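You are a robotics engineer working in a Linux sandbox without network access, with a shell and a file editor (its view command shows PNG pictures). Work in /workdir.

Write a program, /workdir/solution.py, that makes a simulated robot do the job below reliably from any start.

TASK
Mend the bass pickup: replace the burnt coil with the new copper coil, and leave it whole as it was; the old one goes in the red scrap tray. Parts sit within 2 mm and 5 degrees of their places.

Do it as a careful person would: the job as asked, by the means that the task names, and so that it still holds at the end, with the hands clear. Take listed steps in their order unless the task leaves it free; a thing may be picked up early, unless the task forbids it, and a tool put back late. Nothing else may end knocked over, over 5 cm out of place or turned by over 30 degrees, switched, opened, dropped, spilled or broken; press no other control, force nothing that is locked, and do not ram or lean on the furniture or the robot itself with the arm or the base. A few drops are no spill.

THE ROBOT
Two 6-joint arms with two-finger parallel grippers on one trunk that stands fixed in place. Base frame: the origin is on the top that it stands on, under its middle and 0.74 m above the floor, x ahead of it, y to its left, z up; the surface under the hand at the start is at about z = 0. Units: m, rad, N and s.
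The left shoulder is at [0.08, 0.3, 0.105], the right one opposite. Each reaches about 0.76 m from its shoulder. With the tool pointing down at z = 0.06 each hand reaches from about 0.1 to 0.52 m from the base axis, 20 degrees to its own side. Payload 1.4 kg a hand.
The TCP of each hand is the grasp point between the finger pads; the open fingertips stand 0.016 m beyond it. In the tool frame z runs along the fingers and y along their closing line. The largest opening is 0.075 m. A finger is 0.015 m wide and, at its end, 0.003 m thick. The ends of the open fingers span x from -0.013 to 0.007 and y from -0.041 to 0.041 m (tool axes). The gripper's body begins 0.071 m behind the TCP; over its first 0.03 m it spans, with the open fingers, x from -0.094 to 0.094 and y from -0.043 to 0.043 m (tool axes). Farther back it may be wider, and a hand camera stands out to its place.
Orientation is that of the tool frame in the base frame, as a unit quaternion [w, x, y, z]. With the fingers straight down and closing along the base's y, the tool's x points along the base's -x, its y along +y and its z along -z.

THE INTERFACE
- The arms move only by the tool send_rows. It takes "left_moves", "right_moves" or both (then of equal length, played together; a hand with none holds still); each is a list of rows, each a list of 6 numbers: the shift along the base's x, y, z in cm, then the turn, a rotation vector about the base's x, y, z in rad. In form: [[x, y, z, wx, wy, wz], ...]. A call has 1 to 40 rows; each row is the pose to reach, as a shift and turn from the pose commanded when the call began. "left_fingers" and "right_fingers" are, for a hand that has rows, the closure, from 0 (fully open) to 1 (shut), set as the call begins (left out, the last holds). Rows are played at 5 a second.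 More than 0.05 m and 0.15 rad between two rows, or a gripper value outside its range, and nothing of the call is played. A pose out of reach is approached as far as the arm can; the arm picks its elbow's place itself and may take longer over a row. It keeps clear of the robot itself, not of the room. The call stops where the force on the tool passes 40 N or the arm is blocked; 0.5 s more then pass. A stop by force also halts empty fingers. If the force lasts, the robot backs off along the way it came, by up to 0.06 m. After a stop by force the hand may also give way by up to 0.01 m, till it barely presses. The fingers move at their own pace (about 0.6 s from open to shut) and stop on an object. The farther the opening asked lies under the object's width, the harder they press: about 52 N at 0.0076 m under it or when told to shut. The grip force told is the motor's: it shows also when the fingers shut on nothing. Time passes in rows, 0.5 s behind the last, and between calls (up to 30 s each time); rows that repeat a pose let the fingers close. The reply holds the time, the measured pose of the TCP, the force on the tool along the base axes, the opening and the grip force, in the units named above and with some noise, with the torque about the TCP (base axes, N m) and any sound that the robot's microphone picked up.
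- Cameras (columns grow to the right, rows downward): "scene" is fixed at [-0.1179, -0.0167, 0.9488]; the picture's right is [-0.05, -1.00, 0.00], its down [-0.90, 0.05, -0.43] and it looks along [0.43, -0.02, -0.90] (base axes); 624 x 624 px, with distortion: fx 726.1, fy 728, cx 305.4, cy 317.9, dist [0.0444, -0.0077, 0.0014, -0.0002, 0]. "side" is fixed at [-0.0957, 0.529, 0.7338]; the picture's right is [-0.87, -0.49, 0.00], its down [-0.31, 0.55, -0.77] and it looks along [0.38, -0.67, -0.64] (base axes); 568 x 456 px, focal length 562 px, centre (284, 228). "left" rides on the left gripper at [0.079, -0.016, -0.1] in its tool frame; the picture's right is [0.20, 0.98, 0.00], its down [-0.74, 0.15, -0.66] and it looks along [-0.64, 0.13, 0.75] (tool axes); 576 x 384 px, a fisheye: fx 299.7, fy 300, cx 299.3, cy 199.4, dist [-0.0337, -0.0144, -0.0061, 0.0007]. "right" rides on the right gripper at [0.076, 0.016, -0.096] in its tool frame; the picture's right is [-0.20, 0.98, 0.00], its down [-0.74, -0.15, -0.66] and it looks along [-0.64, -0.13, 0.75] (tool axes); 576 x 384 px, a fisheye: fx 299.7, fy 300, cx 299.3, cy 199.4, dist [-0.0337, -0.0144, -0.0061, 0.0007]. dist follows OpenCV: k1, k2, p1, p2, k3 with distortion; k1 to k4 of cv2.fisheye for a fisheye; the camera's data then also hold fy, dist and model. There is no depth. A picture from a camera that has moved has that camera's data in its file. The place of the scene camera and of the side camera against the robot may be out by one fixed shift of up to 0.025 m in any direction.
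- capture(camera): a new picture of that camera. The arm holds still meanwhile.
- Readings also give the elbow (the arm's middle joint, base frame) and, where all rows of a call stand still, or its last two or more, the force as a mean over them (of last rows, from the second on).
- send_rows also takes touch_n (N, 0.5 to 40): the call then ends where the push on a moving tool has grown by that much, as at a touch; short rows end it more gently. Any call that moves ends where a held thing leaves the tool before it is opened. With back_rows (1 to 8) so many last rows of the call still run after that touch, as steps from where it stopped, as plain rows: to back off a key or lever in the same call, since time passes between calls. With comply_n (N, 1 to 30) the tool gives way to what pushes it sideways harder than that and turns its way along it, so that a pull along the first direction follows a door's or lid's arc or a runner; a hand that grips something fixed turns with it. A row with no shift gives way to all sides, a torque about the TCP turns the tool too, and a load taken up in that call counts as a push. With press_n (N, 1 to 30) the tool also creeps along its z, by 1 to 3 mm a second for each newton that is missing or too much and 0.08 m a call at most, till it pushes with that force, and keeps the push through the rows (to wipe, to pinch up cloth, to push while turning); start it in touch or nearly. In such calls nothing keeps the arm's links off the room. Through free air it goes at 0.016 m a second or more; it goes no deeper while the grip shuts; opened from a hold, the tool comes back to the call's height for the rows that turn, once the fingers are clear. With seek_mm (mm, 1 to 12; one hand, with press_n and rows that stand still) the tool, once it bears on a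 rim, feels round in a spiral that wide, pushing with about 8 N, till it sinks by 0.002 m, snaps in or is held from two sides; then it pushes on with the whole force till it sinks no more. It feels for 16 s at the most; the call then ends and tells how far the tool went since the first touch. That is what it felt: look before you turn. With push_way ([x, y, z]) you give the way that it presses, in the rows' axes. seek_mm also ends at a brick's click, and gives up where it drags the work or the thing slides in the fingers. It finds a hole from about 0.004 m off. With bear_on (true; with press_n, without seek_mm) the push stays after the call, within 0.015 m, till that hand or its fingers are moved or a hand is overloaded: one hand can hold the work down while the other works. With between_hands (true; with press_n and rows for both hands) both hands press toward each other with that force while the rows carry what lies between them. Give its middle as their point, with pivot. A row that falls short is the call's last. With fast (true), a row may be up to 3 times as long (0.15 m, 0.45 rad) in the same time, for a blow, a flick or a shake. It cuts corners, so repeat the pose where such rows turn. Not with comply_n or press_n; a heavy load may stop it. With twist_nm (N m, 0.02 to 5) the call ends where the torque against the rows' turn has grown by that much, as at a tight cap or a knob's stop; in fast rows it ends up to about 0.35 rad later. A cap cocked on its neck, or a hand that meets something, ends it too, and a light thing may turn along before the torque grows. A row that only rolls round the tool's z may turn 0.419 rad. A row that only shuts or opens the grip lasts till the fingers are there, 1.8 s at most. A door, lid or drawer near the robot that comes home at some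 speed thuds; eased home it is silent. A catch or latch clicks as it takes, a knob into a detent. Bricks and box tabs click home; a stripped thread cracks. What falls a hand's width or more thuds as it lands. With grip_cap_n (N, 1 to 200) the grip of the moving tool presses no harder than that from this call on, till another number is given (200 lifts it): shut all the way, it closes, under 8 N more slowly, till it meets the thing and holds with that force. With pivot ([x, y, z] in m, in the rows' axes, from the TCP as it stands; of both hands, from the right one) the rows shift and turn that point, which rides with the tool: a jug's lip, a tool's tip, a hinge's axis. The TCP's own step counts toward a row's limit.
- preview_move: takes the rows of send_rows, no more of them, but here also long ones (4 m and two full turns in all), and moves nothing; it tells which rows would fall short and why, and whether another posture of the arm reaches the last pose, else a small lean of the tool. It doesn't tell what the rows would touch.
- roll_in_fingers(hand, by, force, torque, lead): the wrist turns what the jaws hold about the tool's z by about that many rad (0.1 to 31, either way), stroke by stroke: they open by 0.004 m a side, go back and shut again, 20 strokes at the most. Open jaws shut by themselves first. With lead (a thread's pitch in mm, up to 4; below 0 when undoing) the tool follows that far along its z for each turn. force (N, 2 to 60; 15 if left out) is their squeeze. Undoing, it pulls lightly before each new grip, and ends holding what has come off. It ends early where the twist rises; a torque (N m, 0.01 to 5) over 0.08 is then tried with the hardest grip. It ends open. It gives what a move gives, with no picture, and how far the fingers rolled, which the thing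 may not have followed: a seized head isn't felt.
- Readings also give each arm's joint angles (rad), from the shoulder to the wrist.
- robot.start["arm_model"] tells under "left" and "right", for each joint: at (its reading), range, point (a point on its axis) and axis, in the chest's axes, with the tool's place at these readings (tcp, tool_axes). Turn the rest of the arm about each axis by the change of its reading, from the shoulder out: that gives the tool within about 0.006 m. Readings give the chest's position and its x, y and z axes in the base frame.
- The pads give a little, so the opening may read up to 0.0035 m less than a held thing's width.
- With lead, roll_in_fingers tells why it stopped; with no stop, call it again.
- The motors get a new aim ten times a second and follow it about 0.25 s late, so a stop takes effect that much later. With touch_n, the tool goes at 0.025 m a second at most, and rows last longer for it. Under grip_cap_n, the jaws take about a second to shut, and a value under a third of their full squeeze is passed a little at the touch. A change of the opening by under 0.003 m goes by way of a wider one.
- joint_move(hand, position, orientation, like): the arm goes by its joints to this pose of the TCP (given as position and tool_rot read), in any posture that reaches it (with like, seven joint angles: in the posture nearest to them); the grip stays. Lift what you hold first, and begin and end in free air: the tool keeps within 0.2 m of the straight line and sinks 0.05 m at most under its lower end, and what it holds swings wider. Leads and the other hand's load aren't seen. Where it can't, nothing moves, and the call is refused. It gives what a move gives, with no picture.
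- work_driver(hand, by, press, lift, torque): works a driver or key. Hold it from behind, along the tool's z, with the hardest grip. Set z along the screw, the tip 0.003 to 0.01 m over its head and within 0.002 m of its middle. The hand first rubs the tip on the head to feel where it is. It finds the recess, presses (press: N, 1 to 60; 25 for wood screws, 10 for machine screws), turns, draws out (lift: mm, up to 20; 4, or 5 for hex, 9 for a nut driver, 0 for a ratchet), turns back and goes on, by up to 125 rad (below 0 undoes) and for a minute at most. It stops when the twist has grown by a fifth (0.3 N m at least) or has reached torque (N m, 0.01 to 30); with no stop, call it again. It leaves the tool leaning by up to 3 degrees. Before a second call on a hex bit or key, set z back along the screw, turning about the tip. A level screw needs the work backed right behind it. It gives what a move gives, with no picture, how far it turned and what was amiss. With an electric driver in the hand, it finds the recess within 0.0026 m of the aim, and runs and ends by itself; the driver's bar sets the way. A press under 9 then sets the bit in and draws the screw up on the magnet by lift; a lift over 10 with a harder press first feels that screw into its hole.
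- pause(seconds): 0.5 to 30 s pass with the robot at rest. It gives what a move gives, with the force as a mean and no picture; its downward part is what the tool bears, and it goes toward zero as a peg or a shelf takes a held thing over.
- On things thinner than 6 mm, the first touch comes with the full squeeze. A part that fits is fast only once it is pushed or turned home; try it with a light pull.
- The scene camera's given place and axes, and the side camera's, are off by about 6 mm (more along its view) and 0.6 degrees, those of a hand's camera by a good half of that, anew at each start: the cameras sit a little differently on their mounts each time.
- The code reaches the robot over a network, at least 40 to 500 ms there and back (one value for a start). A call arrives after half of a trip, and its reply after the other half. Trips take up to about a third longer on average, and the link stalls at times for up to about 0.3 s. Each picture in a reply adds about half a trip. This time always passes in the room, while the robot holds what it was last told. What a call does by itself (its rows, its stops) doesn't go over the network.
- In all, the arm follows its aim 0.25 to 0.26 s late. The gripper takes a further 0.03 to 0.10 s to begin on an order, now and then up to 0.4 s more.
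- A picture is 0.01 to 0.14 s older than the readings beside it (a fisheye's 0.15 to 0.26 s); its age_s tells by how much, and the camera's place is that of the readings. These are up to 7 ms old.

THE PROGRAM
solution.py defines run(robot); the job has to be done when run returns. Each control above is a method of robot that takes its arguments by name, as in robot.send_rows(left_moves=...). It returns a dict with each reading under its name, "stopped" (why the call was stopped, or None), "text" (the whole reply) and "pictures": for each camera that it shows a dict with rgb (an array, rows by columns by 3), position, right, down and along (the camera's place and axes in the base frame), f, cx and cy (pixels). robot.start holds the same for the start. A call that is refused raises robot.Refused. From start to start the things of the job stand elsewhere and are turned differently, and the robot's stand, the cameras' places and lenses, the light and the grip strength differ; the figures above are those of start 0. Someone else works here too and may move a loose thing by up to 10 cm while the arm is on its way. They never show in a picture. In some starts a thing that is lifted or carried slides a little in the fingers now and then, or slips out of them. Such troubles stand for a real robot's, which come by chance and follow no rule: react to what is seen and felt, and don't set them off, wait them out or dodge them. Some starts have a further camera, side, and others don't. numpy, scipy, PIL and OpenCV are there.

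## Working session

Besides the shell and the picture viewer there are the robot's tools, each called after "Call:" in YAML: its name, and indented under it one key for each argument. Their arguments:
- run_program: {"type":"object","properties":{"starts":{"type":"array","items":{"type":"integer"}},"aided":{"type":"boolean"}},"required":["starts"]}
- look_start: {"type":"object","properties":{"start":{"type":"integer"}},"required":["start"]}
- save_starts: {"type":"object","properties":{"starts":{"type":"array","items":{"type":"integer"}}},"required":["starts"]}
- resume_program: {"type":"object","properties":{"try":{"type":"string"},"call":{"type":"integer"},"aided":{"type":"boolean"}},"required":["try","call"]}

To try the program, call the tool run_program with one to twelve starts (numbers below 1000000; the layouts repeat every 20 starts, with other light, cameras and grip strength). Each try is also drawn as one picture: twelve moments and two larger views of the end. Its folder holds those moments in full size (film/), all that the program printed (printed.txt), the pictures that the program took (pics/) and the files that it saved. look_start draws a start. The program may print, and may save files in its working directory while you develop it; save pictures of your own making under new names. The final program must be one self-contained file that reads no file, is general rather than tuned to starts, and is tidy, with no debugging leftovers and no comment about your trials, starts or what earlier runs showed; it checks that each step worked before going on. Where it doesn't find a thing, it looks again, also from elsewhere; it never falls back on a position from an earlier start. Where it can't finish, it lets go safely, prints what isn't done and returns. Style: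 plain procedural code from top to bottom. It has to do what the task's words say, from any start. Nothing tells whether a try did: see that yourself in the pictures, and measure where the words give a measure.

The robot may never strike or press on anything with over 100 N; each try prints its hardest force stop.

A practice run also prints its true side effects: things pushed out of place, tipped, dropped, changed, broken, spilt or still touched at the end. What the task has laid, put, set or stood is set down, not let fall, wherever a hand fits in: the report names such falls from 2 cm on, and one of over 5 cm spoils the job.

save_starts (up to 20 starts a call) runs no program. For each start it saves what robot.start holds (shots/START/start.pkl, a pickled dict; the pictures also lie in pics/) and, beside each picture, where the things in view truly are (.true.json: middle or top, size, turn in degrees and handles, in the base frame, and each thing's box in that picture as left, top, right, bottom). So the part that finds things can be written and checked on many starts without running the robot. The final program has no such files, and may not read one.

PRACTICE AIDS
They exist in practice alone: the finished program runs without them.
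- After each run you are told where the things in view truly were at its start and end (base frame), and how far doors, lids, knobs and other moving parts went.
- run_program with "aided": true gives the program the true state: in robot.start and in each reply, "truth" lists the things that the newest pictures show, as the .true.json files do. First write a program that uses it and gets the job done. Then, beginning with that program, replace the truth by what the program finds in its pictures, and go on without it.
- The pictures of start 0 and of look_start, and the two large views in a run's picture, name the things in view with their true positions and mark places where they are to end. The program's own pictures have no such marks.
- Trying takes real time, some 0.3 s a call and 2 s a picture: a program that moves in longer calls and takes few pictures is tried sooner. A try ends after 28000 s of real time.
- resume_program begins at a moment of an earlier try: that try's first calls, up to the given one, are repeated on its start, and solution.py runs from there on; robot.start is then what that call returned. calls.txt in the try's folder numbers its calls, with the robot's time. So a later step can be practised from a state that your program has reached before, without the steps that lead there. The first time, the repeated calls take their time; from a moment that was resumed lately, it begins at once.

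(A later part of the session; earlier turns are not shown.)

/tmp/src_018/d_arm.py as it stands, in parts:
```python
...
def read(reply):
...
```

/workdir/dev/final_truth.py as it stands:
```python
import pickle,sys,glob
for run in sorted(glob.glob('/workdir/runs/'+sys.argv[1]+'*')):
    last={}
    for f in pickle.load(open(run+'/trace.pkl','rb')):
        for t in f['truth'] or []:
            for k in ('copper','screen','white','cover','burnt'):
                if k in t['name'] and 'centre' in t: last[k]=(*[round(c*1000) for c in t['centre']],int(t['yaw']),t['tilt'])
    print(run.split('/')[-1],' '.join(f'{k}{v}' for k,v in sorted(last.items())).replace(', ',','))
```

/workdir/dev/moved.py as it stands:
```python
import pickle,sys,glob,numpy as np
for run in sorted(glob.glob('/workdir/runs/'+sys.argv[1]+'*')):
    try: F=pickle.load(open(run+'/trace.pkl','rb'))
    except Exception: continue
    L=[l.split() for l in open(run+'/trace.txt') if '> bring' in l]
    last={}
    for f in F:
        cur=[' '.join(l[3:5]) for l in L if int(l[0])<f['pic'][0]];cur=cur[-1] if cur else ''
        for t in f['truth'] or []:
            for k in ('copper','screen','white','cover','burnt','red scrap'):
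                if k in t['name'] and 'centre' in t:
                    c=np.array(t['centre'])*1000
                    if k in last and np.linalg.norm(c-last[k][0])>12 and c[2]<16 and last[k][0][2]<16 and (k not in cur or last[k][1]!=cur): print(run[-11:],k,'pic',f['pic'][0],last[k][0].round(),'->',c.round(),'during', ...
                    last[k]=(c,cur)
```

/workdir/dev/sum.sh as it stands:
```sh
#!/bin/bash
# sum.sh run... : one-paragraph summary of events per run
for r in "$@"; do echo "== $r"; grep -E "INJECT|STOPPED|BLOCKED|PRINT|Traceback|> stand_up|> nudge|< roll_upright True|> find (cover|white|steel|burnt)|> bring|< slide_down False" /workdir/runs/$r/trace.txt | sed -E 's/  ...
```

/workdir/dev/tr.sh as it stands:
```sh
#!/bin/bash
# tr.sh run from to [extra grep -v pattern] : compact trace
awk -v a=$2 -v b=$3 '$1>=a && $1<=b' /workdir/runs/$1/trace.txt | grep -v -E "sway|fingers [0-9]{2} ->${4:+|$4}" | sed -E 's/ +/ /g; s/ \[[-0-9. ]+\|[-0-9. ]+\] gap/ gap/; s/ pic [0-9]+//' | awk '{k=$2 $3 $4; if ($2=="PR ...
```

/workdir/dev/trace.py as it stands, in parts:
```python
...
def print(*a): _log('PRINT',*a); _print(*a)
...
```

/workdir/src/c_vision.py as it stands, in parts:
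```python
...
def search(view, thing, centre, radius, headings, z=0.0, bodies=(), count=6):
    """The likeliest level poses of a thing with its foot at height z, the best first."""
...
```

Call:
run_program:
  starts: [29,32,33,36,37,39,41,42]
  aided: true

```text
start 29: the program ran to its end; ended at 625 s after 252 calls; force stops 0; side effects: none; picture: runs/019_start29/film.png
truly, at the start (base frame, m): copper coil middle [0.15, 0.074, 0.006], turned -14.0 degrees; blue pickup cover middle [0.269, -0.115, 0.039], turned -90.0 degrees; scrap top [0.284, -0.275, 0.004], turned 0.0 degrees; valve shield middle [0.379, 0.275, 0.03], turned -90.0 degrees; valve shield middle [0.439, 0.275, 0.03], turned -90.0 degrees; valve shield middle [0.379, 0.219, 0.03], turned -90.0 degrees; green pilot jewel middle [0.319, 0.275, 0.009], turned -90.0 degrees; valve shield middle [0.379, 0.163, 0.03], turned -90.0 degrees; red scrap tray middle [0.284, -0.275, 0.013], turned 0.0 degrees; pointer knob middle [0.259, 0.275, 0.008], turned -100.0 degrees; red fuse cap middle [0.319, 0.163, 0.01], turned -90.0 degrees; pointer knob middle [0.259, 0.219, 0.008], turned -145.0 degrees; red patch plug middle [0.31, -0.422, 0.007], turned -90.0 degrees; pointer knob middle [0.259, 0.163, 0.008], turned -60.0 degrees; pointer knob middle [0.199, 0.275, 0.008], turned -70.0 degrees; red patch plug middle [0.31, -0.464, 0.007], turned -90.0 degrees
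truly, at the end (base frame, m): copper coil middle [0.269, -0.115, 0.03], turned -90.0 degrees; blue pickup cover middle [0.269, -0.115, 0.039], turned -90.0 degrees; burnt coil middle [0.283, -0.275, 0.01], turned 180.0 degrees; scrap top [0.284, -0.275, 0.004], turned 0.0 degrees; valve shield middle [0.379, 0.275, 0.03], turned -90.0 degrees; valve shield middle [0.439, 0.275, 0.03], turned -90.0 degrees; valve shield middle [0.379, 0.219, 0.03], turned -90.0 degrees; green pilot jewel middle [0.319, 0.275, 0.009], turned -90.0 degrees; valve shield middle [0.379, 0.163, 0.03], turned -90.0 degrees; pointer knob middle [0.259, 0.275, 0.008], turned -100.0 degrees; red fuse cap middle [0.319, 0.163, 0.01], turned -90.0 degrees; red scrap tray middle [0.284, -0.275, 0.013], turned 0.0 degrees; pointer knob middle [0.259, 0.219, 0.008], turned -145.0 degrees; pointer knob middle [0.259, 0.163, 0.008], turned -60.0 degrees; red patch plug middle [0.31, -0.422, 0.007], turned -90.0 degrees; pointer knob middle [0.199, 0.275, 0.008], turned -70.0 degrees
The pickup is mended and the burnt coil is in the scrap tray.

start 32: the program ran to its end; ended at 275 s after 140 calls; force stops 0; side effects: none; picture: runs/019_start32/film.png
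truly, at the start (base frame, m): copper coil middle [0.188, -0.081, 0.006], turned -163.0 degrees; white taped coil middle [0.319, -0.115, 0.044], turned -90.0 degrees; blue pickup cover middle [0.319, -0.115, 0.039], turned -90.0 degrees; scrap top [0.334, -0.275, 0.004], turned 0.0 degrees; valve shield middle [0.429, 0.219, 0.03], turned -90.0 degrees; valve shield middle [0.429, 0.163, 0.03], turned -90.0 degrees; valve shield middle [0.429, 0.275, 0.03], turned -90.0 degrees; red scrap tray middle [0.334, -0.275, 0.013], turned 0.0 degrees; red fuse cap middle [0.369, 0.163, 0.01], turned -90.0 degrees; green pilot jewel middle [0.369, 0.275, 0.009], turned -90.0 degrees; pointer knob middle [0.309, 0.219, 0.008], turned -145.0 degrees; valve shield middle [0.489, 0.275, 0.03], turned -90.0 degrees; pointer knob middle [0.309, 0.163, 0.008], turned -60.0 degrees; pointer knob middle [0.309, 0.275, 0.008], turned -100.0 degrees; red patch plug middle [0.36, -0.422, 0.007], turned -90.0 degrees; pointer knob middle [0.249, 0.219, 0.008], turned -125.0 degrees
truly, at the end (base frame, m): copper coil middle [0.102, -0.084, 0.006], turned -162.0 degrees; steel screen middle [0.12, 0.103, 0.004], turned -90.0 degrees; white taped coil middle [0.179, 0.007, 0.007], turned -90.0 degrees; blue pickup cover middle [0.419, -0.135, 0.014], turned -90.0 degrees; burnt coil middle [0.319, -0.115, 0.031], turned -90.0 degrees; scrap top [0.334, -0.275, 0.004], turned 0.0 degrees; valve shield middle [0.429, 0.219, 0.03], turned -90.0 degrees; valve shield middle [0.429, 0.163, 0.03], turned -90.0 degrees; valve shield middle [0.429, 0.275, 0.03], turned -90.0 degrees; red fuse cap middle [0.369, 0.163, 0.01], turned -90.0 degrees; green pilot jewel middle [0.369, 0.275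, 0.009], turned -90.0 degrees; pointer knob middle [0.249, 0.163, 0.008], turned -40.0 degrees; pointer knob middle [0.309, 0.219, 0.008], turned -145.0 degrees; valve shield middle [0.489, 0.275, 0.03], turned -90.0 degrees; pointer knob middle [0.309, 0.163, 0.008], turned -60.0 degrees; pointer knob middle [0.309, 0.275, 0.008], turned -100.0 degrees
Stopped: the burnt coil was not found. Not done: lay the burnt coil in the scrap tray, fit the copper coil, fit the steel screen, fit the white coil, fit the cover, see that the burnt coil is still in the tray.

start 33: the program ran to its end; ended at 464 s after 243 calls; force stops 0; side effects: none; picture: runs/019_start33/film.png
truly, at the start (base frame, m): copper coil middle [0.156, -0.081, 0.006], turned 130.0 degrees; blue pickup cover middle [0.269, -0.115, 0.039], turned -90.0 degrees; scrap top [0.284, -0.275, 0.004], turned 0.0 degrees; valve shield middle [0.379, 0.275, 0.03], turned -90.0 degrees; valve shield middle [0.439, 0.275, 0.03], turned -90.0 degrees; valve shield middle [0.379, 0.219, 0.03], turned -90.0 degrees; green pilot jewel middle [0.319, 0.275, 0.009], turned -90.0 degrees; valve shield middle [0.379, 0.163, 0.03], turned -90.0 degrees; red scrap tray middle [0.284, -0.275, 0.013], turned 0.0 degrees; pointer knob middle [0.259, 0.275, 0.008], turned -100.0 degrees; red fuse cap middle [0.319, 0.163, 0.01], turned -90.0 degrees; pointer knob middle [0.259, 0.219, 0.008], turned -145.0 degrees; red patch plug middle [0.31, -0.422, 0.007], turned -90.0 degrees; pointer knob middle [0.259, 0.163, 0.008], turned -60.0 degrees; pointer knob middle [0.199, 0.275, 0.008], turned -70.0 degrees; red patch plug middle [0.31, -0.464, 0.007], turned -90.0 degrees
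truly, at the end (base frame, m): copper coil middle [0.269, -0.115, 0.03], turned -90.0 degrees; blue pickup cover middle [0.269, -0.115, 0.039], turned -90.0 degrees; burnt coil middle [0.282, -0.275, 0.01], turned 179.0 degrees; scrap top [0.284, -0.275, 0.004], turned 0.0 degrees; valve shield middle [0.379, 0.275, 0.03], turned -90.0 degrees; valve shield middle [0.439, 0.275, 0.03], turned -90.0 degrees; valve shield middle [0.379, 0.219, 0.03], turned -90.0 degrees; green pilot jewel middle [0.319, 0.275, 0.009], turned -90.0 degrees; valve shield middle [0.379, 0.163, 0.03], turned -90.0 degrees; pointer knob middle [0.259, 0.275, 0.008], turned -100.0 degrees; red scrap tray middle [0.284, -0.275, 0.013], turned 0.0 degrees; red fuse cap middle [0.319, 0.163, 0.01], turned -90.0 degrees; pointer knob middle [0.259, 0.219, 0.008], turned -145.0 degrees; red patch plug middle [0.31, -0.422, 0.007], turned -90.0 degrees; pointer knob middle [0.259, 0.163, 0.008], turned -60.0 degrees; pointer knob middle [0.199, 0.275, 0.008], turned -70.0 degrees
The pickup is mended and the burnt coil is in the scrap tray.

start 36: the program ran to its end; ended at 1167 s after 566 calls; force stops 0; side effects: none; picture: runs/019_start36/film.png
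truly, at the start (base frame, m): copper coil middle [0.148, -0.08, 0.006], turned -112.0 degrees; white taped coil middle [0.319, -0.165, 0.044], turned -90.0 degrees; blue pickup cover middle [0.319, -0.165, 0.039], turned -90.0 degrees; scrap top [0.334, -0.325, 0.004], turned 0.0 degrees; valve shield middle [0.429, 0.225, 0.03], turned -90.0 degrees; red scrap tray middle [0.334, -0.325, 0.013], turned 0.0 degrees; green pilot jewel middle [0.369, 0.225, 0.009], turned -90.0 degrees; valve shield middle [0.489, 0.225, 0.03], turned -90.0 degrees; valve shield middle [0.429, 0.169, 0.03], turned -90.0 degrees; pointer knob middle [0.309, 0.225, 0.008], turned -100.0 degrees; amplifier chassis middle [0.334, 0.45, 0.063], turned -90.0 degrees; pointer knob middle [0.309, 0.169, 0.008], turned -145.0 degrees; pointer knob middle [0.249, 0.225, 0.008], turned -70.0 degrees; valve shield middle [0.429, 0.113, 0.03], turned -90.0 degrees; red patch plug middle [0.36, -0.472, 0.007], turned -90.0 degrees; red fuse cap middle [0.369, 0.113, 0.01], turned -90.0 degrees
truly, at the end (base frame, m): copper coil middle [0.319, -0.165, 0.031], turned -90.0 degrees; steel screen middle [0.426, -0.06, 0.004], turned -91.0 degrees; white taped coil middle [0.427, -0.161, 0.007], turned -90.0 degrees; blue pickup cover middle [0.215, -0.167, 0.014], turned -90.0 degrees; burnt coil middle [0.331, -0.326, 0.01], turned 180.0 degrees; scrap top [0.334, -0.325, 0.004], turned 0.0 degrees; valve shield middle [0.429, 0.225, 0.03], turned -90.0 degrees; green pilot jewel middle [0.369, 0.225, 0.009], turned -90.0 degrees; red scrap tray middle [0.334, -0.325, 0.013], turned 0.0 degrees; valve shield middle [0.489, 0.225, 0.03], turned -90.0 degrees; valve shield middle [0.429, 0.169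, 0.03], turned -90.0 degrees; pointer knob middle [0.309, 0.225, 0.008], turned -100.0 degrees; amplifier chassis middle [0.334, 0.45, 0.063], turned -90.0 degrees; pointer knob middle [0.309, 0.169, 0.008], turned -145.0 degrees; pointer knob middle [0.249, 0.225, 0.008], turned -70.0 degrees; valve shield middle [0.429, 0.113, 0.03], turned -90.0 degrees
The white coil is not in the fingers.
The steel screen is not in the fingers.
The steel screen is not in the fingers.
The steel screen is not in the fingers.
The steel screen is not in the fingers.
The steel screen is not in the fingers.
The steel screen is not in the fingers.
The steel screen is not in the fingers.
The steel screen is not in the fingers.
The steel screen is not in the fingers.
The steel screen is not in the fingers.
The steel screen is not in the fingers.
The steel screen is not in the fingers.
The steel screen is not in the fingers.
Stopped: the steel screen could not be brought to its place. Not done: fit the steel screen, fit the white coil, fit the cover, see that the burnt coil is still in the tray.

start 37: the program ran to its end; ended at 623 s after 350 calls; force stops 0; side effects: none; picture: runs/019_start37/film.png
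truly, at the start (base frame, m): copper coil middle [0.204, 0.038, 0.006], turned -77.0 degrees; white taped coil middle [0.269, -0.115, 0.044], turned -90.0 degrees; blue pickup cover middle [0.269, -0.115, 0.039], turned -90.0 degrees; scrap top [0.284, -0.275, 0.004], turned 0.0 degrees; valve shield middle [0.379, 0.275, 0.03], turned -90.0 degrees; valve shield middle [0.439, 0.275, 0.03], turned -90.0 degrees; valve shield middle [0.379, 0.219, 0.03], turned -90.0 degrees; green pilot jewel middle [0.319, 0.275, 0.009], turned -90.0 degrees; valve shield middle [0.379, 0.163, 0.03], turned -90.0 degrees; red scrap tray middle [0.284, -0.275, 0.013], turned 0.0 degrees; pointer knob middle [0.259, 0.275, 0.008], turned -100.0 degrees; red fuse cap middle [0.319, 0.163, 0.01], turned -90.0 degrees; pointer knob middle [0.259, 0.219, 0.008], turned -145.0 degrees; red patch plug middle [0.31, -0.422, 0.007], turned -90.0 degrees; pointer knob middle [0.259, 0.163, 0.008], turned -60.0 degrees; pointer knob middle [0.199, 0.275, 0.008], turned -70.0 degrees
truly, at the end (base frame, m): copper coil middle [0.269, -0.115, 0.031], turned -90.0 degrees; white taped coil middle [0.269, -0.115, 0.044], turned -90.0 degrees; blue pickup cover middle [0.269, -0.115, 0.039], turned -90.0 degrees; burnt coil middle [0.281, -0.275, 0.01], turned 180.0 degrees; scrap top [0.284, -0.275, 0.004], turned 0.0 degrees; valve shield middle [0.379, 0.275, 0.03], turned -90.0 degrees; valve shield middle [0.439, 0.275, 0.03], turned -90.0 degrees; valve shield middle [0.379, 0.219, 0.03], turned -90.0 degrees; green pilot jewel middle [0.319, 0.275, 0.009], turned -90.0 degrees; valve shield middle [0.379, 0.163, 0.03], turned -90.0 degrees; pointer knob middle [0.259, 0.275, 0.008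], turned -100.0 degrees; red scrap tray middle [0.284, -0.275, 0.013], turned 0.0 degrees; red fuse cap middle [0.319, 0.163, 0.01], turned -90.0 degrees; pointer knob middle [0.259, 0.219, 0.008], turned -145.0 degrees; red patch plug middle [0.31, -0.422, 0.007], turned -90.0 degrees; pointer knob middle [0.259, 0.163, 0.008], turned -60.0 degrees
The pickup is mended and the burnt coil is in the scrap tray.

start 39: the program ran to its end; ended at 511 s after 248 calls; force stops 0; side effects: none; picture: runs/019_start39/film.png
truly, at the start (base frame, m): copper coil middle [0.217, -0.125, 0.006], turned 109.0 degrees; white taped coil middle [0.319, -0.115, 0.044], turned -90.0 degrees; blue pickup cover middle [0.319, -0.115, 0.039], turned -90.0 degrees; scrap top [0.334, -0.275, 0.004], turned 0.0 degrees; valve shield middle [0.429, 0.219, 0.03], turned -90.0 degrees; valve shield middle [0.429, 0.275, 0.03], turned -90.0 degrees; valve shield middle [0.429, 0.163, 0.03], turned -90.0 degrees; red fuse cap middle [0.369, 0.163, 0.01], turned -90.0 degrees; green pilot jewel middle [0.369, 0.275, 0.009], turned -90.0 degrees; red scrap tray middle [0.334, -0.275, 0.013], turned 0.0 degrees; pointer knob middle [0.309, 0.219, 0.008], turned -145.0 degrees; valve shield middle [0.489, 0.275, 0.03], turned -90.0 degrees; pointer knob middle [0.309, 0.275, 0.008], turned -100.0 degrees; pointer knob middle [0.309, 0.163, 0.008], turned -60.0 degrees; red patch plug middle [0.36, -0.422, 0.007], turned -90.0 degrees; pointer knob middle [0.249, 0.219, 0.008], turned -125.0 degrees
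truly, at the end (base frame, m): copper coil middle [0.319, -0.115, 0.031], turned -90.0 degrees; white taped coil middle [0.319, -0.115, 0.044], turned -90.0 degrees; blue pickup cover middle [0.319, -0.115, 0.039], turned -90.0 degrees; burnt coil middle [0.332, -0.275, 0.01], turned 180.0 degrees; scrap top [0.334, -0.275, 0.004], turned 0.0 degrees; valve shield middle [0.429, 0.219, 0.03], turned -90.0 degrees; valve shield middle [0.429, 0.275, 0.03], turned -90.0 degrees; valve shield middle [0.429, 0.163, 0.03], turned -90.0 degrees; red fuse cap middle [0.369, 0.163, 0.01], turned -90.0 degrees; green pilot jewel middle [0.369, 0.275, 0.009], turned -90.0 degrees; pointer knob middle [0.309, 0.219, 0.008], turned -145.0 degrees; valve shield middle [0.489, 0.275, 0.03], turned -90.0 degrees; pointer knob middle [0.309, 0.275, 0.008], turned -100.0 degrees; pointer knob middle [0.309, 0.163, 0.008], turned -60.0 degrees; red scrap tray middle [0.334, -0.275, 0.013], turned 0.0 degrees; pointer knob middle [0.249, 0.219, 0.008], turned -125.0 degrees
The pickup is mended and the burnt coil is in the scrap tray.

start 41: the program ran to its end; ended at 961 s after 423 calls; force stops 0; side effects: pk scrap was pushed out of place; picture: runs/019_start41/film.png
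truly, at the start (base frame, m): copper coil middle [0.157, -0.118, 0.006], turned 14.0 degrees; white taped coil middle [0.269, -0.115, 0.044], turned -90.0 degrees; blue pickup cover middle [0.269, -0.115, 0.039], turned -90.0 degrees; scrap top [0.339, 0.042, 0.004], turned -1.0 degrees; valve shield middle [0.379, 0.275, 0.03], turned -90.0 degrees; valve shield middle [0.439, 0.275, 0.03], turned -90.0 degrees; valve shield middle [0.379, 0.219, 0.03], turned -90.0 degrees; green pilot jewel middle [0.319, 0.275, 0.009], turned -90.0 degrees; valve shield middle [0.379, 0.163, 0.03], turned -90.0 degrees; pointer knob middle [0.259, 0.275, 0.008], turned -100.0 degrees; red fuse cap middle [0.319, 0.163, 0.01], turned -90.0 degrees; pointer knob middle [0.259, 0.219, 0.008], turned -145.0 degrees; red patch plug middle [0.31, -0.422, 0.007], turned -90.0 degrees; pointer knob middle [0.259, 0.163, 0.008], turned -60.0 degrees; pointer knob middle [0.199, 0.275, 0.008], turned -70.0 degrees; red patch plug middle [0.31, -0.464, 0.007], turned -90.0 degrees
truly, at the end (base frame, m): copper coil middle [0.269, -0.115, 0.031], turned -90.0 degrees; steel screen middle [0.261, -0.114, 0.051], turned -109.0 degrees; white taped coil middle [0.165, -0.038, 0.007], turned -89.0 degrees; blue pickup cover middle [0.363, -0.154, 0.014], turned -107.0 degrees; burnt coil middle [0.339, 0.041, 0.013], turned -8.0 degrees; scrap top [0.337, 0.056, 0.004], turned 100.0 degrees; valve shield middle [0.379, 0.275, 0.03], turned -90.0 degrees; valve shield middle [0.439, 0.275, 0.03], turned -90.0 degrees; valve shield middle [0.379, 0.219, 0.03], turned -90.0 degrees; green pilot jewel middle [0.319, 0.275, 0.009], turned -90.0 degrees; valve shield middle [0.379, 0.163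, 0.03], turned -90.0 degrees; pointer knob middle [0.259, 0.275, 0.008], turned -100.0 degrees; red fuse cap middle [0.319, 0.163, 0.01], turned -90.0 degrees; pointer knob middle [0.259, 0.219, 0.008], turned -145.0 degrees; pointer knob middle [0.259, 0.163, 0.008], turned -60.0 degrees; red patch plug middle [0.31, -0.422, 0.007], turned -90.0 degrees
The burnt coil is not in the fingers.
The burnt coil is not in the fingers.
The steel screen is not in the fingers.
The steel screen is not in the fingers.
The steel screen is not in the fingers.
Stopped: the steel screen could not be brought to its place. Not done: fit the steel screen, fit the white coil, fit the cover, see that the burnt coil is still in the tray.

start 42: the program ran to its end; ended at 508 s after 252 calls; force stops 0; side effects: none; picture: runs/019_start42/film.png
truly, at the start (base frame, m): copper coil middle [0.188, -0.082, 0.006], turned 104.0 degrees; white taped coil middle [0.319, -0.215, 0.044], turned -90.0 degrees; blue pickup cover middle [0.319, -0.215, 0.039], turned -90.0 degrees; scrap top [0.334, -0.375, 0.004], turned 0.0 degrees; amplifier chassis middle [0.334, 0.4, 0.063], turned -90.0 degrees; red scrap tray middle [0.334, -0.375, 0.013], turned 0.0 degrees; pointer knob middle [0.309, 0.175, 0.008], turned -100.0 degrees; green pilot jewel middle [0.369, 0.175, 0.009], turned -90.0 degrees; pointer knob middle [0.249, 0.175, 0.008], turned -70.0 degrees; valve shield middle [0.429, 0.175, 0.03], turned -90.0 degrees; pointer knob middle [0.309, 0.119, 0.008], turned -145.0 degrees; pointer knob middle [0.249, 0.119, 0.008], turned -125.0 degrees; valve shield middle [0.429, 0.119, 0.03], turned -90.0 degrees; valve shield middle [0.489, 0.175, 0.03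], turned -90.0 degrees; red patch plug middle [0.36, -0.522, 0.007], turned -90.0 degrees; pointer knob middle [0.309, 0.063, 0.008], turned -60.0 degrees
truly, at the end (base frame, m): copper coil middle [0.319, -0.215, 0.03], turned -90.0 degrees; white taped coil middle [0.319, -0.215, 0.044], turned -90.0 degrees; blue pickup cover middle [0.319, -0.215, 0.039], turned -90.0 degrees; burnt coil middle [0.333, -0.377, 0.01], turned 180.0 degrees; scrap top [0.334, -0.375, 0.004], turned 0.0 degrees; amplifier chassis middle [0.334, 0.4, 0.063], turned -90.0 degrees; red scrap tray middle [0.334, -0.375, 0.013], turned 0.0 degrees; pointer knob middle [0.309, 0.175, 0.008], turned -100.0 degrees; green pilot jewel middle [0.369, 0.175, 0.009], turned -90.0 degrees; pointer knob middle [0.249, 0.175, 0.008], turned -70.0 degrees; valve shield middle [0.429, 0.175, 0.03], turned -90.0 degrees; pointer knob middle [0.309, 0.119, 0.008], turned -145.0 degrees; pointer knob middle [0.249, 0.119, 0.008], turned -125.0 degrees; valve shield middle [0.429, 0.119, 0.03], turned -90.0 degrees; valve shield middle [0.489, 0.175, 0.03], turned -90.0 degrees; pointer knob middle [0.309, 0.063, 0.008], turned -60.0 degrees
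The pickup is mended and the burnt coil is in the scrap tray.
```

```bash
cd /workdir; dev/sum.sh $(ls runs | grep ^019); python3 dev/final_truth.py 019; python3 dev/moved.py 019
```

```text
== 019_start29
21 cover park | 36 white park | 51 screen park | 59 INJECT screen [ -21. -110. 42.] | 85 burnt scrap | 94 INJECT burnt [ 25. -43. 42.] | 127 copper fit | 159 screen fit | 186 white fit | 218 cover fit | 247 burnt scrap | 250 PRINT The pickup is mended and the b | 
== 019_start32
23 cover park | 38 white park | 55 screen park | 73 burnt scrap | 87 > find burnt | (x2) 137 PRINT Stopped: the burnt was not fou | 
== 019_start33
23 cover park | 38 white park | 56 screen park | 71 burnt scrap | 79 INJECT burnt [ 32. -60. 42.] | 107 copper fit | 130 screen fit | 161 white fit | 173 INJECT white [-4. 54. 42.] | 205 cover fit | 238 burnt scrap | 241 PRINT The pickup is mended and the b | 
== 019_start36
21 cover park | 36 white park | 43 STOPPED the held thing left the tool; | 43 PRINT The white is not in the fingers | 60 screen park | 67 STOPPED the held thing left the tool; | 67 PRINT The screen is not in the finger | (x2) 90 > nudge screen | 99 > stand_up screen [ 335.92 -163.09 20 | 105 > nudge screen | 114 > stand_up screen [ 335.92 -163.09 2 | 120 > nudge screen | 129 > stand_up screen [ 335.92 -163.09 2 | 135 > nudge screen | 144 > stand_up screen [ 335.92 -163.09 2 | 150 > nudge screen | 159 > stand_up screen [ 335.92 -163.09 2 | 165 > nudge screen | 185 > stand_up screen [ 416.72 -158.92 1 | 203 < roll_upright True | 207 burnt scrap | 227 copper fit | 238 INJECT copper [-25. 33. 51.] | 252 > nudge copper | 305 screen fit | 314 PRINT The screen is not in the finge | 339 < slide_down False | (x4) 376 STOPPED the held thing left the tool | 376 PRINT The screen is not in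 the finge | (x4) 442 < slide_down False | (x4) 501 PRINT The screen is not in the finge | (x6) 564 PRINT Stopped: the screen could not  | 
== 019_start37
23 cover park | 38 white park | 53 screen park | 68 burnt scrap | 85 copper fit | 119 screen fit | 131 INJECT screen [-12. -45. 42.] | 145 > nudge screen | (x3) 214 white fit | 225 INJECT white [-10. -34. 50.] | 233 > stand_up white [ 150.74 -113.76 0. | 277 < roll_upright True | 312 cover fit | 345 burnt scrap | 348 PRINT The pickup is mended and the b | 
== 019_start39
21 cover park | 36 white park | 51 screen park | 66 burnt scrap | 74 INJECT burnt [ 8. -73. 42.] | 102 copper fit | 113 INJECT copper [ 17. -67. 42.] | 149 screen fit | 178 white fit | 210 cover fit | 243 burnt scrap | 246 PRINT The pickup is mended and the b | 
== 019_start41
21 cover park | 36 white park | 51 screen park | 66 burnt scrap | 74 INJECT burnt [-13. 106. 42.] | 91 PRINT The burnt is not in the fingers | (x2) 134 copper fit | 177 screen fit | 190 INJECT screen [ -1. -59. 42.] | 202 > find screen | (x2) 232 > stand_up screen [127.42 84.17 5.52 | 270 < roll_upright True | 285 PRINT The screen is not in the finge | (x2) 321 < slide_down False | (x4) 356 STOPPED the held thing left the tool | 356 PRINT The screen is not in the finge | 421 PRINT Stopped: the screen could not  | 
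== 019_start42
23 cover park | 38 white park | 53 screen park | 62 INJECT screen [-40. 75. 42.] | 70 burnt scrap | 87 copper fit | 142 screen fit | 172 white fit | 198 cover fit | 210 INJECT cover [-9. 91. 42.] | 247 burnt scrap | 250 PRINT The pickup is mended and the b | 
019_start29 burnt(283,-275,10,180,180) copper(269,-115,30,-90,0) cover(269,-115,39,-90,0) screen(269,-115,40,-90,0) white(269,-115,44,-90,0)
019_start32 burnt(319,-115,31,-90,0) copper(102,-84,6,-162,0) cover(419,-135,14,-90,0) screen(120,103,4,-90,0) white(179,7,7,-90,0)
019_start33 burnt(282,-275,10,179,0) copper(269,-115,30,-90,0) cover(269,-115,39,-90,0) screen(269,-115,40,-90,0) white(269,-115,44,-90,0)
019_start36 burnt(331,-326,10,180,0) copper(319,-165,31,-90,0) cover(215,-167,14,-90,0) screen(426,-60,4,-91,180) white(427,-161,7,-90,0)
019_start37 burnt(281,-275,10,180,0) copper(269,-115,31,-90,0) cover(269,-115,39,-90,0) screen(269,-115,40,-90,0) white(269,-115,44,-90,0)
019_start39 burnt(332,-275,10,180,180) copper(319,-115,31,-90,0) cover(319,-115,39,-90,0) screen(319,-115,40,-90,0) white(319,-115,44,-90,0)
019_start41 burnt(339,41,13,-8,1) copper(269,-115,31,-90,0) cover(363,-154,14,-107,0) screen(261,-114,51,-109,153) white(165,-38,7,-89,0)
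019_start42 burnt(333,-377,10,180,0) copper(319,-215,30,-90,0) cover(319,-215,39,-90,0) screen(319,-215,40,-90,0) white(319,-215,44,-90,0)
019_start29 cover pic 116 [ 166. -109.   14.] -> [ 148. -109.   14.] during burnt coil
019_start32 copper pic 58 [188. -81.   6.] -> [102. -84.   6.] during steel screen
019_start33 white pic 79 [163.  21.   7.] -> [229.  44.   7.] during burnt coil
019_start33 cover pic 179 [ 355. -126.   14.] -> [ 367. -143.   14.] during white coil
019_start37 white pic 167 [ 166. -107.    7.] -> [ 148. -108.    7.] during steel screen
019_start41 red scrap pic 134 [339.  42.  13.] -> [337.  56.  13.] during burnt coil
```

```bash
cd /workdir && W=140 dev/tr.sh 019_start32 60 112 "choose_grip|None [0-9/ ]*/[0-9] " | head -70
```

```text
 60 move (306.9 -114.6 53.8 h-90.3 t0.0) gap 41.4 t 128
 64 fingers 0 -> 20.9
 65 move (306.9 -114.6 77.0 h-90.3 t0.0) gap 20.9 t 144
 66 see steel screen (306.8 -113.9 58.4 h-90.1 t0.2) rel[-0.77 -0.05 58.84 | -0.1 0.1 0.2] grip[-1.26 0.10 -18.52 | 0.2 0.3 0.2] true [319, 
 66 > park view
 66 > set_down (107.0 105.5 0.0 h-90.1 t0.0)
 67 move (106.9 104.3 30.5 h-90.3 t0.4) gap 20.9 t 150
 68 see steel screen (104.8 105.2 15.8 h-90.2 t0.8) grip[-1.50 0.23 -18.67 | 0.3 0.6 0.1] true [118, 101, 16] -90.0 0
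 69 move (106.8 104.2 16.7 h-90.2 t0.7) gap 20.9 t 153
 72 move (108.5 105.3 45.2 h-90.3 t0.2) gap 41.8 t 157
 72 < set_down True
 72 > locate steel screen
 73 see steel screen (109.2 107.2 3.6 h-90.3 t0.7) 83/98 true [120, 103, 4] -90.0 0
 73 see steel screen* (111.5 107.3 3.2 h-90.0 t0.5) 40/90 true [120, 103, 4] -90.0 0
 73 > bring burnt coil scrap is_scrapped
 73 > take burnt coil
 75 TEXT ['right hand out of reach, approached as far as the arm can: row 2 (row 2: the arm would meet the other arm; short by 0.011 m and 0
 76 TEXT ['right hand out of reach, approached as far as the arm can: row 1 (row 1: the arm would meet the other arm; short by 0.011 m and 0
 76 move (307.0 -114.6 79.5 h-90.3 t0.0) gap 41.8 t 161
 77 see holder None 
 77 > locate burnt coil
 78 see holder None 
 79 TEXT ['right hand out of reach, approached as far as the arm can: row 1 (row 1: the arm would meet the other arm; short by 0.011 m and 0
 80 TEXT ['right hand out of reach, approached as far as the arm can: row 1 (row 1: the arm would meet the other arm; short by 0.012 m and 0
 80 move (306.6 -138.2 95.0 h-90.1 t0.0) gap 41.8 t 164
 81 see holder None 
 81 see burnt coil None 
 81 see burnt coil* None 
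 81 see burnt coil None 
 81 see burnt coil* None 
 82 TEXT ['right hand out of reach, approached as far as the arm can: row 1 (row 1: the arm would meet the other arm; short by 0.011 m and 0
 83 TEXT ['right hand out of reach, approached as far as the arm can: row 1 (row 1: the arm would meet the other arm; short by 0.011 m and 0
 83 move (287.5 -97.1 95.0 h139.9 t0.0) gap 41.8 t 171
 84 see holder None 
 84 see burnt coil None 
 84 see burnt coil* None 
 84 see burnt coil None 
 84 see burnt coil* None 
 85 TEXT ['right hand out of reach, approached as far as the arm can: row 1 (row 1: the arm would meet the other arm; short by 0.01 m and 0.
 86 TEXT ['right hand out of reach, approached as far as the arm can: row 1 (row 1: the arm would meet the other arm; short by 0.01 m and 0.
 86 move (287.5 -129.2 95.0 h-140.1 t0.0) gap 41.8 t 177
 87 see holder None 
 87 see burnt coil None 
 87 see burnt coil* None 
 87 see burnt coil None 
 87 see burnt coil* None 
 87 > find burnt coil
 88 see burnt coil (321.0 -99.5 17.6 h-89.9 t0.3) 69/76/86 44/43/90 21/25/94 true [319, -115, 31] -90.0 0
 89 TEXT ['right hand out of reach, approached as far as the arm can: row 1 (row 1: the arm would meet the other arm; short by 0.011 m and 0
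 90 TEXT ['right hand out of reach, approached as far as the arm can: row 1 (row 1: the arm would meet the other arm; short by 0.01 m and 0.
 90 move (170.0 -230.0 140.0 h-147.5 t0.0) gap 41.8 t 186
 91 see burnt coil None true [319, -115, 31] -90.0 0
 92 see burnt coil (320.7 -99.2 18.7 h-89.9 t0.3) 69/75/86 46/43/91 24/21/95 true [319, -115, 31] -90.0 0
 93 TEXT ['right hand out of reach, approached as far as the arm can: row 1 (row 1: the arm would meet the other arm; short by 0.011 m and 0
 94 TEXT ['right hand out of reach, approached as far as the arm can: row 1 (row 1: the arm would meet the other arm; short by 0.016 m and 0
 94 move (330.0 -330.0 140.0 h173.7 t0.0) gap 41.8 t 193
 95 see burnt coil None true [319, -115, 31] -90.0 0
 96 see burnt coil (320.9 -99.4 17.9 h-89.8 t0.3) 69/76/86 46/42/91 22/24/98 true [319, -115, 31] -90.0 0
 97 TEXT ['right hand out of reach, approached as far as the arm can: row 1 (row 1: the arm would meet the other arm; short by 0.011 m and 0
 98 TEXT ['right hand out of reach, approached as far as the arm can: row 1 (row 1: the arm would meet the other arm; short by 0.016 m and 0
 98 move (380.0 -170.0 140.0 h-157.9 t0.0) gap 41.8 t 200
100 see burnt coil (320.6 -99.2 18.8 h-89.8 t0.3) 70/78/86 45/43/92 22/22/99 true [319, -115, 31] -90.0 0
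101 TEXT ['right hand out of reach, approached as far as the arm can: row 1 (row 1: the arm would meet the other arm; short by 0.01 m and 0.
102 TEXT ['right hand out of reach, approached as far as the arm can: row 1 (row 1: the arm would meet the other arm; short by 0.015 m and 0
102 move (330.0 -10.0 140.0 h-133.0 t0.0) gap 41.8 t 207
104 see burnt coil (321.0 -99.5 17.5 h-89.9 t0.3) 69/75/86 42/38/89 20/19/97 true [319, -115, 31] -90.0 0
105 TEXT ['right hand out of reach, approached as far as the arm can: row 1 (row 1: the arm would meet the other arm; short by 0.011 m and 0
106 TEXT ['right hand out of reach, approached as far as the arm can: row 1 (row 1: the arm would meet the other arm; short by 0.016 m and 0
106 move (190.0 30.0 140.0 h-111.5 t0.0) gap 41.8 t 214
108 see burnt coil (320.8 -99.3 18.4 h-89.9 t0.3) 69/76/86 43/38/89 21/21/99 true [319, -115, 31] -90.0 0
```

```bash
cd /workdir && python3 - <<'E'
import glob,re
n=0
for run in sorted(glob.glob('runs/01[0-9]_*')):
    try: L=open(run+'/trace.txt').read().split('\n')
    except Exception: continue
    n+=1;bad=set()
    for i,l in enumerate(L):
        m=re.search(r'INJECT (.*?) [\[(]',l)
        if m: bad.add(m.group(1))
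        m=re.search(r'PRINT The (.*) is not in the fingers',l)
        if m and m.group(1) not in bad:
            p=m.group(1)
            step=[x for x in L[:i] if '> bring' in x][-1].split()[-2]
            t=[x.split('true')[1] for x in L[i:i+25] if 'see '+p in x and 'true' in x]
            print(run[5:],l.split()[0],p,step,t[0] if t else None)
            if not t or not t[0].endswith(' 0'): bad.add(p)
print(n)
E
W=140 dev/tr.sh 019_start36 64 112 "choose_grip|None [0-9/ ]*(true|$)" | head -60
```

```text
010_start0 92 copper coil fit  [151, -43, 6] 101.0 0
010_start3 48 white coil park  [319, -165, 44] -90.0 0
010_start3 87 burnt coil scrap  [319, -165, 31] -90.0 0
013_start6 47 white coil park  [393, -170, 9] -110.0 90
016_start34 78 steel screen park  [192, -52, 4] -91.0 0
016_start34 112 copper coil fit  [230, -4, 6] -109.0 0
018_start23 158 white coil fit  [416, -198, 9] -90.0 90
018_start48 150 white coil fit  [435, -220, 9] -101.0 90
018_start51 177 steel screen fit  [179, 30, 4] -89.0 0
019_start36 43 white coil park  [319, -165, 44] -90.0 0
019_start36 67 steel screen park  [321, -165, 53] -90.0 31
55
 64 move (308.9 -162.3 64.7 h-90.1 t0.0) gap 41.4 t 120
 65 move (308.9 -162.3 54.0 h-90.1 t0.0) gap 41.4 t 122
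 66 fingers 0 -> 20.6
 67 STOPPED stopped in row 5 (right hand): the held thing left the tool; the commanded pose is now the measured one
 67 move (308.9 -162.3 77.6 h-90.1 t0.0) gap 0.0 t 127
 67 PRINT The steel screen is not in the fingers.
 68 > locate steel screen
 69 see holder (309.3 -164.3 -0.0 h-90.3 t0.1) 96/100 
 69 see steel screen (309.4 -164.5 36.5 h-90.0 t0.5) 32/96 rel[0.18 0.16 36.54 | 0.1 -0.5 0.3] true [321, -165, 53] -90.0 31
 69 see steel screen (308.4 -160.5 55.8 h-90.0 t1.3) 47/84 rel[-3.85 -0.82 55.78 | -0.3 1.3 0.3] true [321, -165, 53] -90.0 31
 70 move (308.6 -187.9 95.0 h-90.5 t0.0) gap 42.0 t 130
 71 see holder (309.2 -164.6 0.1 h-90.3 t0.2) 97/100 
 71 see steel screen (309.5 -165.1 36.2 h-89.9 t0.4) 34/95 rel[0.41 0.30 36.08 | 0.1 -0.6 0.5] true [321, -165, 53] -90.0 31
 71 see steel screen (308.8 -160.8 56.0 h-90.7 t1.1) 48/88 rel[-3.93 -0.37 55.86 | 0.3 -1.2 -0.4] true [321, -165, 53] -90.0 31
 71 see steel screen (314.5 -101.1 0.4 h92.2 t0.1) 46/87 36/99 35/99 true [321, -165, 53] -90.0 31
 71 see steel screen* (399.3 -168.6 -0.7 h88.8 t0.1) 73/98 65/98 69/89 true [321, -165, 53] -90.0 31
 71 see steel screen (310.9 -161.6 41.2 h89.6 t28.8) 62/100 54/100 52/100 rel[-3.10 1.68 41.05 | -28.9 -1.2 -0.4] true [321, -165, 53] -90.0
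 71 see steel screen* (299.4 -151.1 9.9 h89.3 t17.0) 87/99 86/93 79/100 true [321, -165, 53] -90.0 31
 71 > take steel screen
 73 move (310.7 -186.6 95.0 h-90.4 t0.0) gap 42.0 t 146
 74 see steel screen (310.9 -161.3 42.6 h89.8 t29.2) 63/100 rel[-3.37 1.73 42.40 | -29.3 -1.7 -0.3] true [321, -165, 53] -90.0 31
 74 see white coil (418.3 -159.8 -1.1 h-91.0 t0.2) 90/78/100 true [427, -161, 7] -91.0 0
 74 see cover (206.1 -165.5 -0.1 h-90.0 t0.4) 95/100 true [215, -167, 14] -90.0 0
 76 move (312.6 -161.2 85.1 h-90.2 t0.0) gap 42.0 t 148
 77 see steel screen (310.0 -161.4 43.2 h89.9 t29.4) 62/100 rel[-3.30 0.86 43.03 | -29.5 -0.0 0.2] true [321, -165, 53] -90.0 31
 78 move (311.7 -161.4 71.7 h-90.1 t0.0) gap 42.0 t 150
 79 move (311.7 -161.4 61.0 h-90.1 t0.0) gap 42.0 t 151
 80 fingers 0 -> 9.9
 80 PRINT The steel screen is not in the fingers.
 81 > locate steel screen
 82 see holder (309.1 -163.6 -0.2 h-90.1 t0.2) 86/74 
 82 see holder (309.1 -163.6 -0.2 h-90.2 t0.2) 86/74 86/74 86/74 
 83 move (310.0 -186.4 95.0 h-90.1 t0.0) gap 41.8 t 162
 84 see holder (309.6 -162.9 -1.0 h-90.3 t0.4) 67/66 
 84 see holder (309.7 -165.0 0.2 h-90.3 t0.2) 86/75 86/75 67/66 
 84 see steel screen (341.3 -145.3 0.3 h88.8 t0.1) 38/100 38/99 34/89 true [345, -164, 26] -91.0 0
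 84 see steel screen* (399.9 -168.7 -0.6 h88.9 t0.2) 70/98 64/91 65/83 true [345, -164, 26] -91.0 0
 84 see steel screen (335.9 -163.1 21.0 h88.9 t2.3) 87/100 87/100 87/100 true [345, -164, 26] -91.0 0
 84 see steel screen* (400.4 -172.5 -2.6 h83.7 t8.3) 73/100 72/98 70/95 true [345, -164, 26] -91.0 0
 84 > take steel screen
 86 move (335.5 -188.1 95.0 h-91.1 t0.0) gap 41.8 t 177
 87 see steel screen (335.4 -163.2 20.2 h88.9 t1.1) 85/98 true [345, -164, 26] -91.0 0
 87 see white coil (417.6 -161.8 -1.5 h-91.0 t0.2) 89/78/100 true [427, -161, 7] -91.0 0
 87 see cover (205.4 -166.9 -0.4 h-90.2 t0.4) 95/100 true [215, -167, 14] -90.0 0
 89 move (335.5 -163.3 74.2 h-91.1 t0.0) gap 41.8 t 179
 90 see steel screen (335.7 -161.0 20.3 h89.0 t0.9) 92/97 true [345, -164, 26] -91.0 0
 90 > nudge steel screen
 91 fingers 0 -> 0.0
 92 move (335.7 -161.0 74.2 h-91.0 t0.0) gap 0.0 t 185
 93 move (335.7 -161.0 39.6 h-91.0 t0.0) gap 0.0 t 187
 95 move (371.0 -160.0 64.0 h-90.9 t0.2) gap 0.0 t 192
 96 > locate steel screen
 98 move (370.3 -186.6 95.0 h-91.0 t0.0) gap 41.4 t 196
 99 see steel screen (421.3 -174.6 0.9 h86.9 t0.2) 38/90 33/97 34/90 true [364, -162, 11] -90.0 90
 99 see steel screen* (354.5 -166.9 0.1 h89.7 t0.0) 88/99 81/96 72/93 true [364, -162, 11] -90.0 90
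 99 > stand_up steel screen [ 335.92 -163.09 20.97]
 99 > top_direction steel screen [ 335.92 -163.09 20.97]
 99 < top_direction [ 18.55 -3.79 -20.84]
 99 > take steel screen
101 move (354.3 -191.9 95.0 h-90.3 t0.0) gap 26.7 t 202
```

```bash
cd /workdir && W=140 dev/tr.sh 019_start36 102 207 "choose_grip|None [0-9/ ]*(true|$)|see white|see cover|see holder|top_dir|locate|take|fingers|see steel screen \(" | head -64
```

```text
102 see steel screen* (354.7 -169.6 -0.1 h90.2 t0.1) 66/96 true [364, -162, 11] -90.0 90
104 move (354.7 -169.6 57.6 h-89.8 t0.0) gap 26.7 t 205
105 see steel screen* (354.4 -169.9 -0.4 h90.0 t0.0) 80/94 true [364, -162, 11] -90.0 90
105 > nudge steel screen
107 move (354.4 -225.9 53.1 h-90.0 t0.0) gap 0.0 t 211
108 move (354.4 -225.9 24.4 h-90.0 t0.0) gap 0.0 t 213
110 move (378.0 -183.7 54.3 h-90.1 t0.1) gap 0.0 t 219
113 move (378.4 -152.9 95.0 h-90.0 t0.0) gap 27.1 t 223
114 see steel screen (420.8 -154.9 0.9 h87.1 t0.2) 37/95 35/94 34/84 true [364, -162, 11] -90.0 90
114 see steel screen* (354.2 -158.4 0.4 h90.0 t0.1) 92/95 86/95 87/91 true [364, -162, 11] -90.0 90
114 > stand_up steel screen [ 335.92 -163.09 20.97]
116 move (354.2 -183.4 95.0 h-90.0 t0.0) gap 27.1 t 228
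117 see steel screen* (355.4 -161.3 0.1 h89.9 t0.0) 62/94 true [364, -162, 11] -90.0 90
117 see steel screen* (355.5 -171.5 -0.3 h89.9 t0.1) 65/96 61/95 58/88 true [364, -162, 11] -90.0 90
119 move (355.5 -171.5 57.4 h-90.1 t0.0) gap 27.1 t 232
120 see steel screen* (354.1 -169.4 -0.1 h90.0 t0.2) 79/96 true [364, -162, 11] -90.0 90
120 > nudge steel screen
122 move (354.1 -225.4 53.4 h-90.0 t0.0) gap 0.0 t 238
123 move (354.1 -225.4 24.7 h-90.0 t0.0) gap 0.0 t 240
125 move (378.1 -182.4 54.4 h-90.1 t0.1) gap 0.0 t 245
128 move (378.0 -152.4 95.0 h-90.0 t0.0) gap 27.1 t 249
129 see steel screen (421.0 -135.6 0.6 h87.2 t0.2) 42/96 36/94 32/84 true [364, -162, 11] -90.0 90
129 see steel screen* (353.7 -156.7 0.3 h90.1 t0.5) 91/97 86/95 83/97 true [364, -162, 11] -90.0 90
129 > stand_up steel screen [ 335.92 -163.09 20.97]
131 move (353.7 -181.7 95.0 h-89.9 t0.0) gap 27.1 t 254
132 see steel screen* (355.4 -154.9 0.4 h89.9 t0.4) 61/91 true [364, -162, 11] -90.0 90
132 see steel screen* (355.6 -171.8 0.0 h90.0 t0.1) 63/94 59/91 52/88 true [364, -162, 11] -90.0 90
134 move (355.6 -171.9 57.7 h-90.0 t0.0) gap 27.1 t 258
135 see steel screen* (353.7 -169.5 -0.4 h90.0 t0.2) 83/95 true [364, -162, 11] -90.0 90
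135 > nudge steel screen
137 move (353.7 -225.5 53.1 h-90.0 t0.0) gap 0.0 t 264
138 move (353.7 -225.5 24.5 h-90.0 t0.0) gap 0.0 t 266
140 move (377.2 -183.6 53.6 h-90.1 t0.1) gap 0.0 t 271
143 move (377.7 -152.5 95.0 h-90.0 t0.0) gap 27.1 t 276
144 see steel screen (421.0 -135.6 0.5 h87.4 t0.1) 37/95 35/95 36/84 true [364, -162, 11] -90.0 90
144 see steel screen* (353.7 -156.5 0.2 h90.0 t0.3) 91/96 84/97 87/89 true [364, -162, 11] -90.0 90
144 > stand_up steel screen [ 335.92 -163.09 20.97]
146 move (353.8 -181.5 95.0 h-90.0 t0.0) gap 27.1 t 281
147 see steel screen* (355.2 -155.3 0.6 h90.0 t0.3) 63/90 true [364, -162, 11] -90.0 90
147 see steel screen* (355.4 -172.0 0.4 h89.9 t0.1) 66/93 65/94 61/89 true [364, -162, 11] -90.0 90
149 move (355.4 -172.0 58.1 h-90.1 t0.0) gap 27.1 t 285
150 see steel screen* (354.0 -172.0 0.9 h90.0 t0.1) 78/94 true [364, -162, 11] -90.0 90
150 > nudge steel screen
152 move (354.0 -228.0 54.5 h-90.0 t0.0) gap 0.0 t 291
153 move (354.0 -228.0 25.9 h-90.0 t0.0) gap 0.0 t 293
155 move (377.4 -187.0 55.6 h-90.0 t0.0) gap 0.0 t 298
158 move (378.0 -155.0 95.0 h-90.0 t0.0) gap 27.1 t 303
159 see steel screen (420.5 -154.8 0.5 h87.2 t0.1) 37/95 35/97 38/82 true [364, -162, 11] -90.0 90
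159 see steel screen* (353.9 -156.4 0.3 h90.2 t0.4) 92/95 88/97 81/91 true [364, -162, 11] -90.0 90
159 > stand_up steel screen [ 335.92 -163.09 20.97]
161 move (353.9 -181.4 95.0 h-89.8 t0.0) gap 27.1 t 308
162 see steel screen* (355.3 -155.0 0.3 h89.8 t0.4) 60/92 true [364, -162, 11] -90.0 90
162 see steel screen* (355.5 -154.9 0.0 h89.8 t0.0) 60/92 58/94 56/91 true [364, -162, 11] -90.0 90
164 move (354.0 -156.4 58.0 h-89.8 t0.0) gap 27.1 t 312
165 see steel screen* (354.0 -157.0 0.0 h89.9 t0.1) 83/93 true [364, -162, 11] -90.0 90
165 > nudge steel screen
167 move (353.9 -213.1 53.5 h-90.1 t0.0) gap 0.0 t 318
168 move (353.9 -213.1 24.8 h-90.1 t0.0) gap 0.0 t 320
170 move (376.5 -175.3 59.4 h-90.3 t0.7) gap 0.0 t 326
173 move (378.1 -140.1 95.0 h-90.1 t0.0) gap 27.1 t 330
174 see steel screen (420.7 -135.7 0.6 h87.8 t0.2) 39/88 38/82 33/88 true [383, -126, 11] -82.0 90
174 see steel screen* (372.5 -126.6 -0.7 h97.6 t0.2) 82/96 69/85 71/71 true [383, -126, 11] -82.0 90
174 see steel screen (416.7 -158.9 11.7 h88.8 t0.8) 62/87 62/87 62/87 true [383, -126, 11] -82.0 90
174 see steel screen* (348.8 -171.1 21.3 h91.0 t11.4) 70/89 73/85 70/88 true [383, -126, 11] -82.0 90
```

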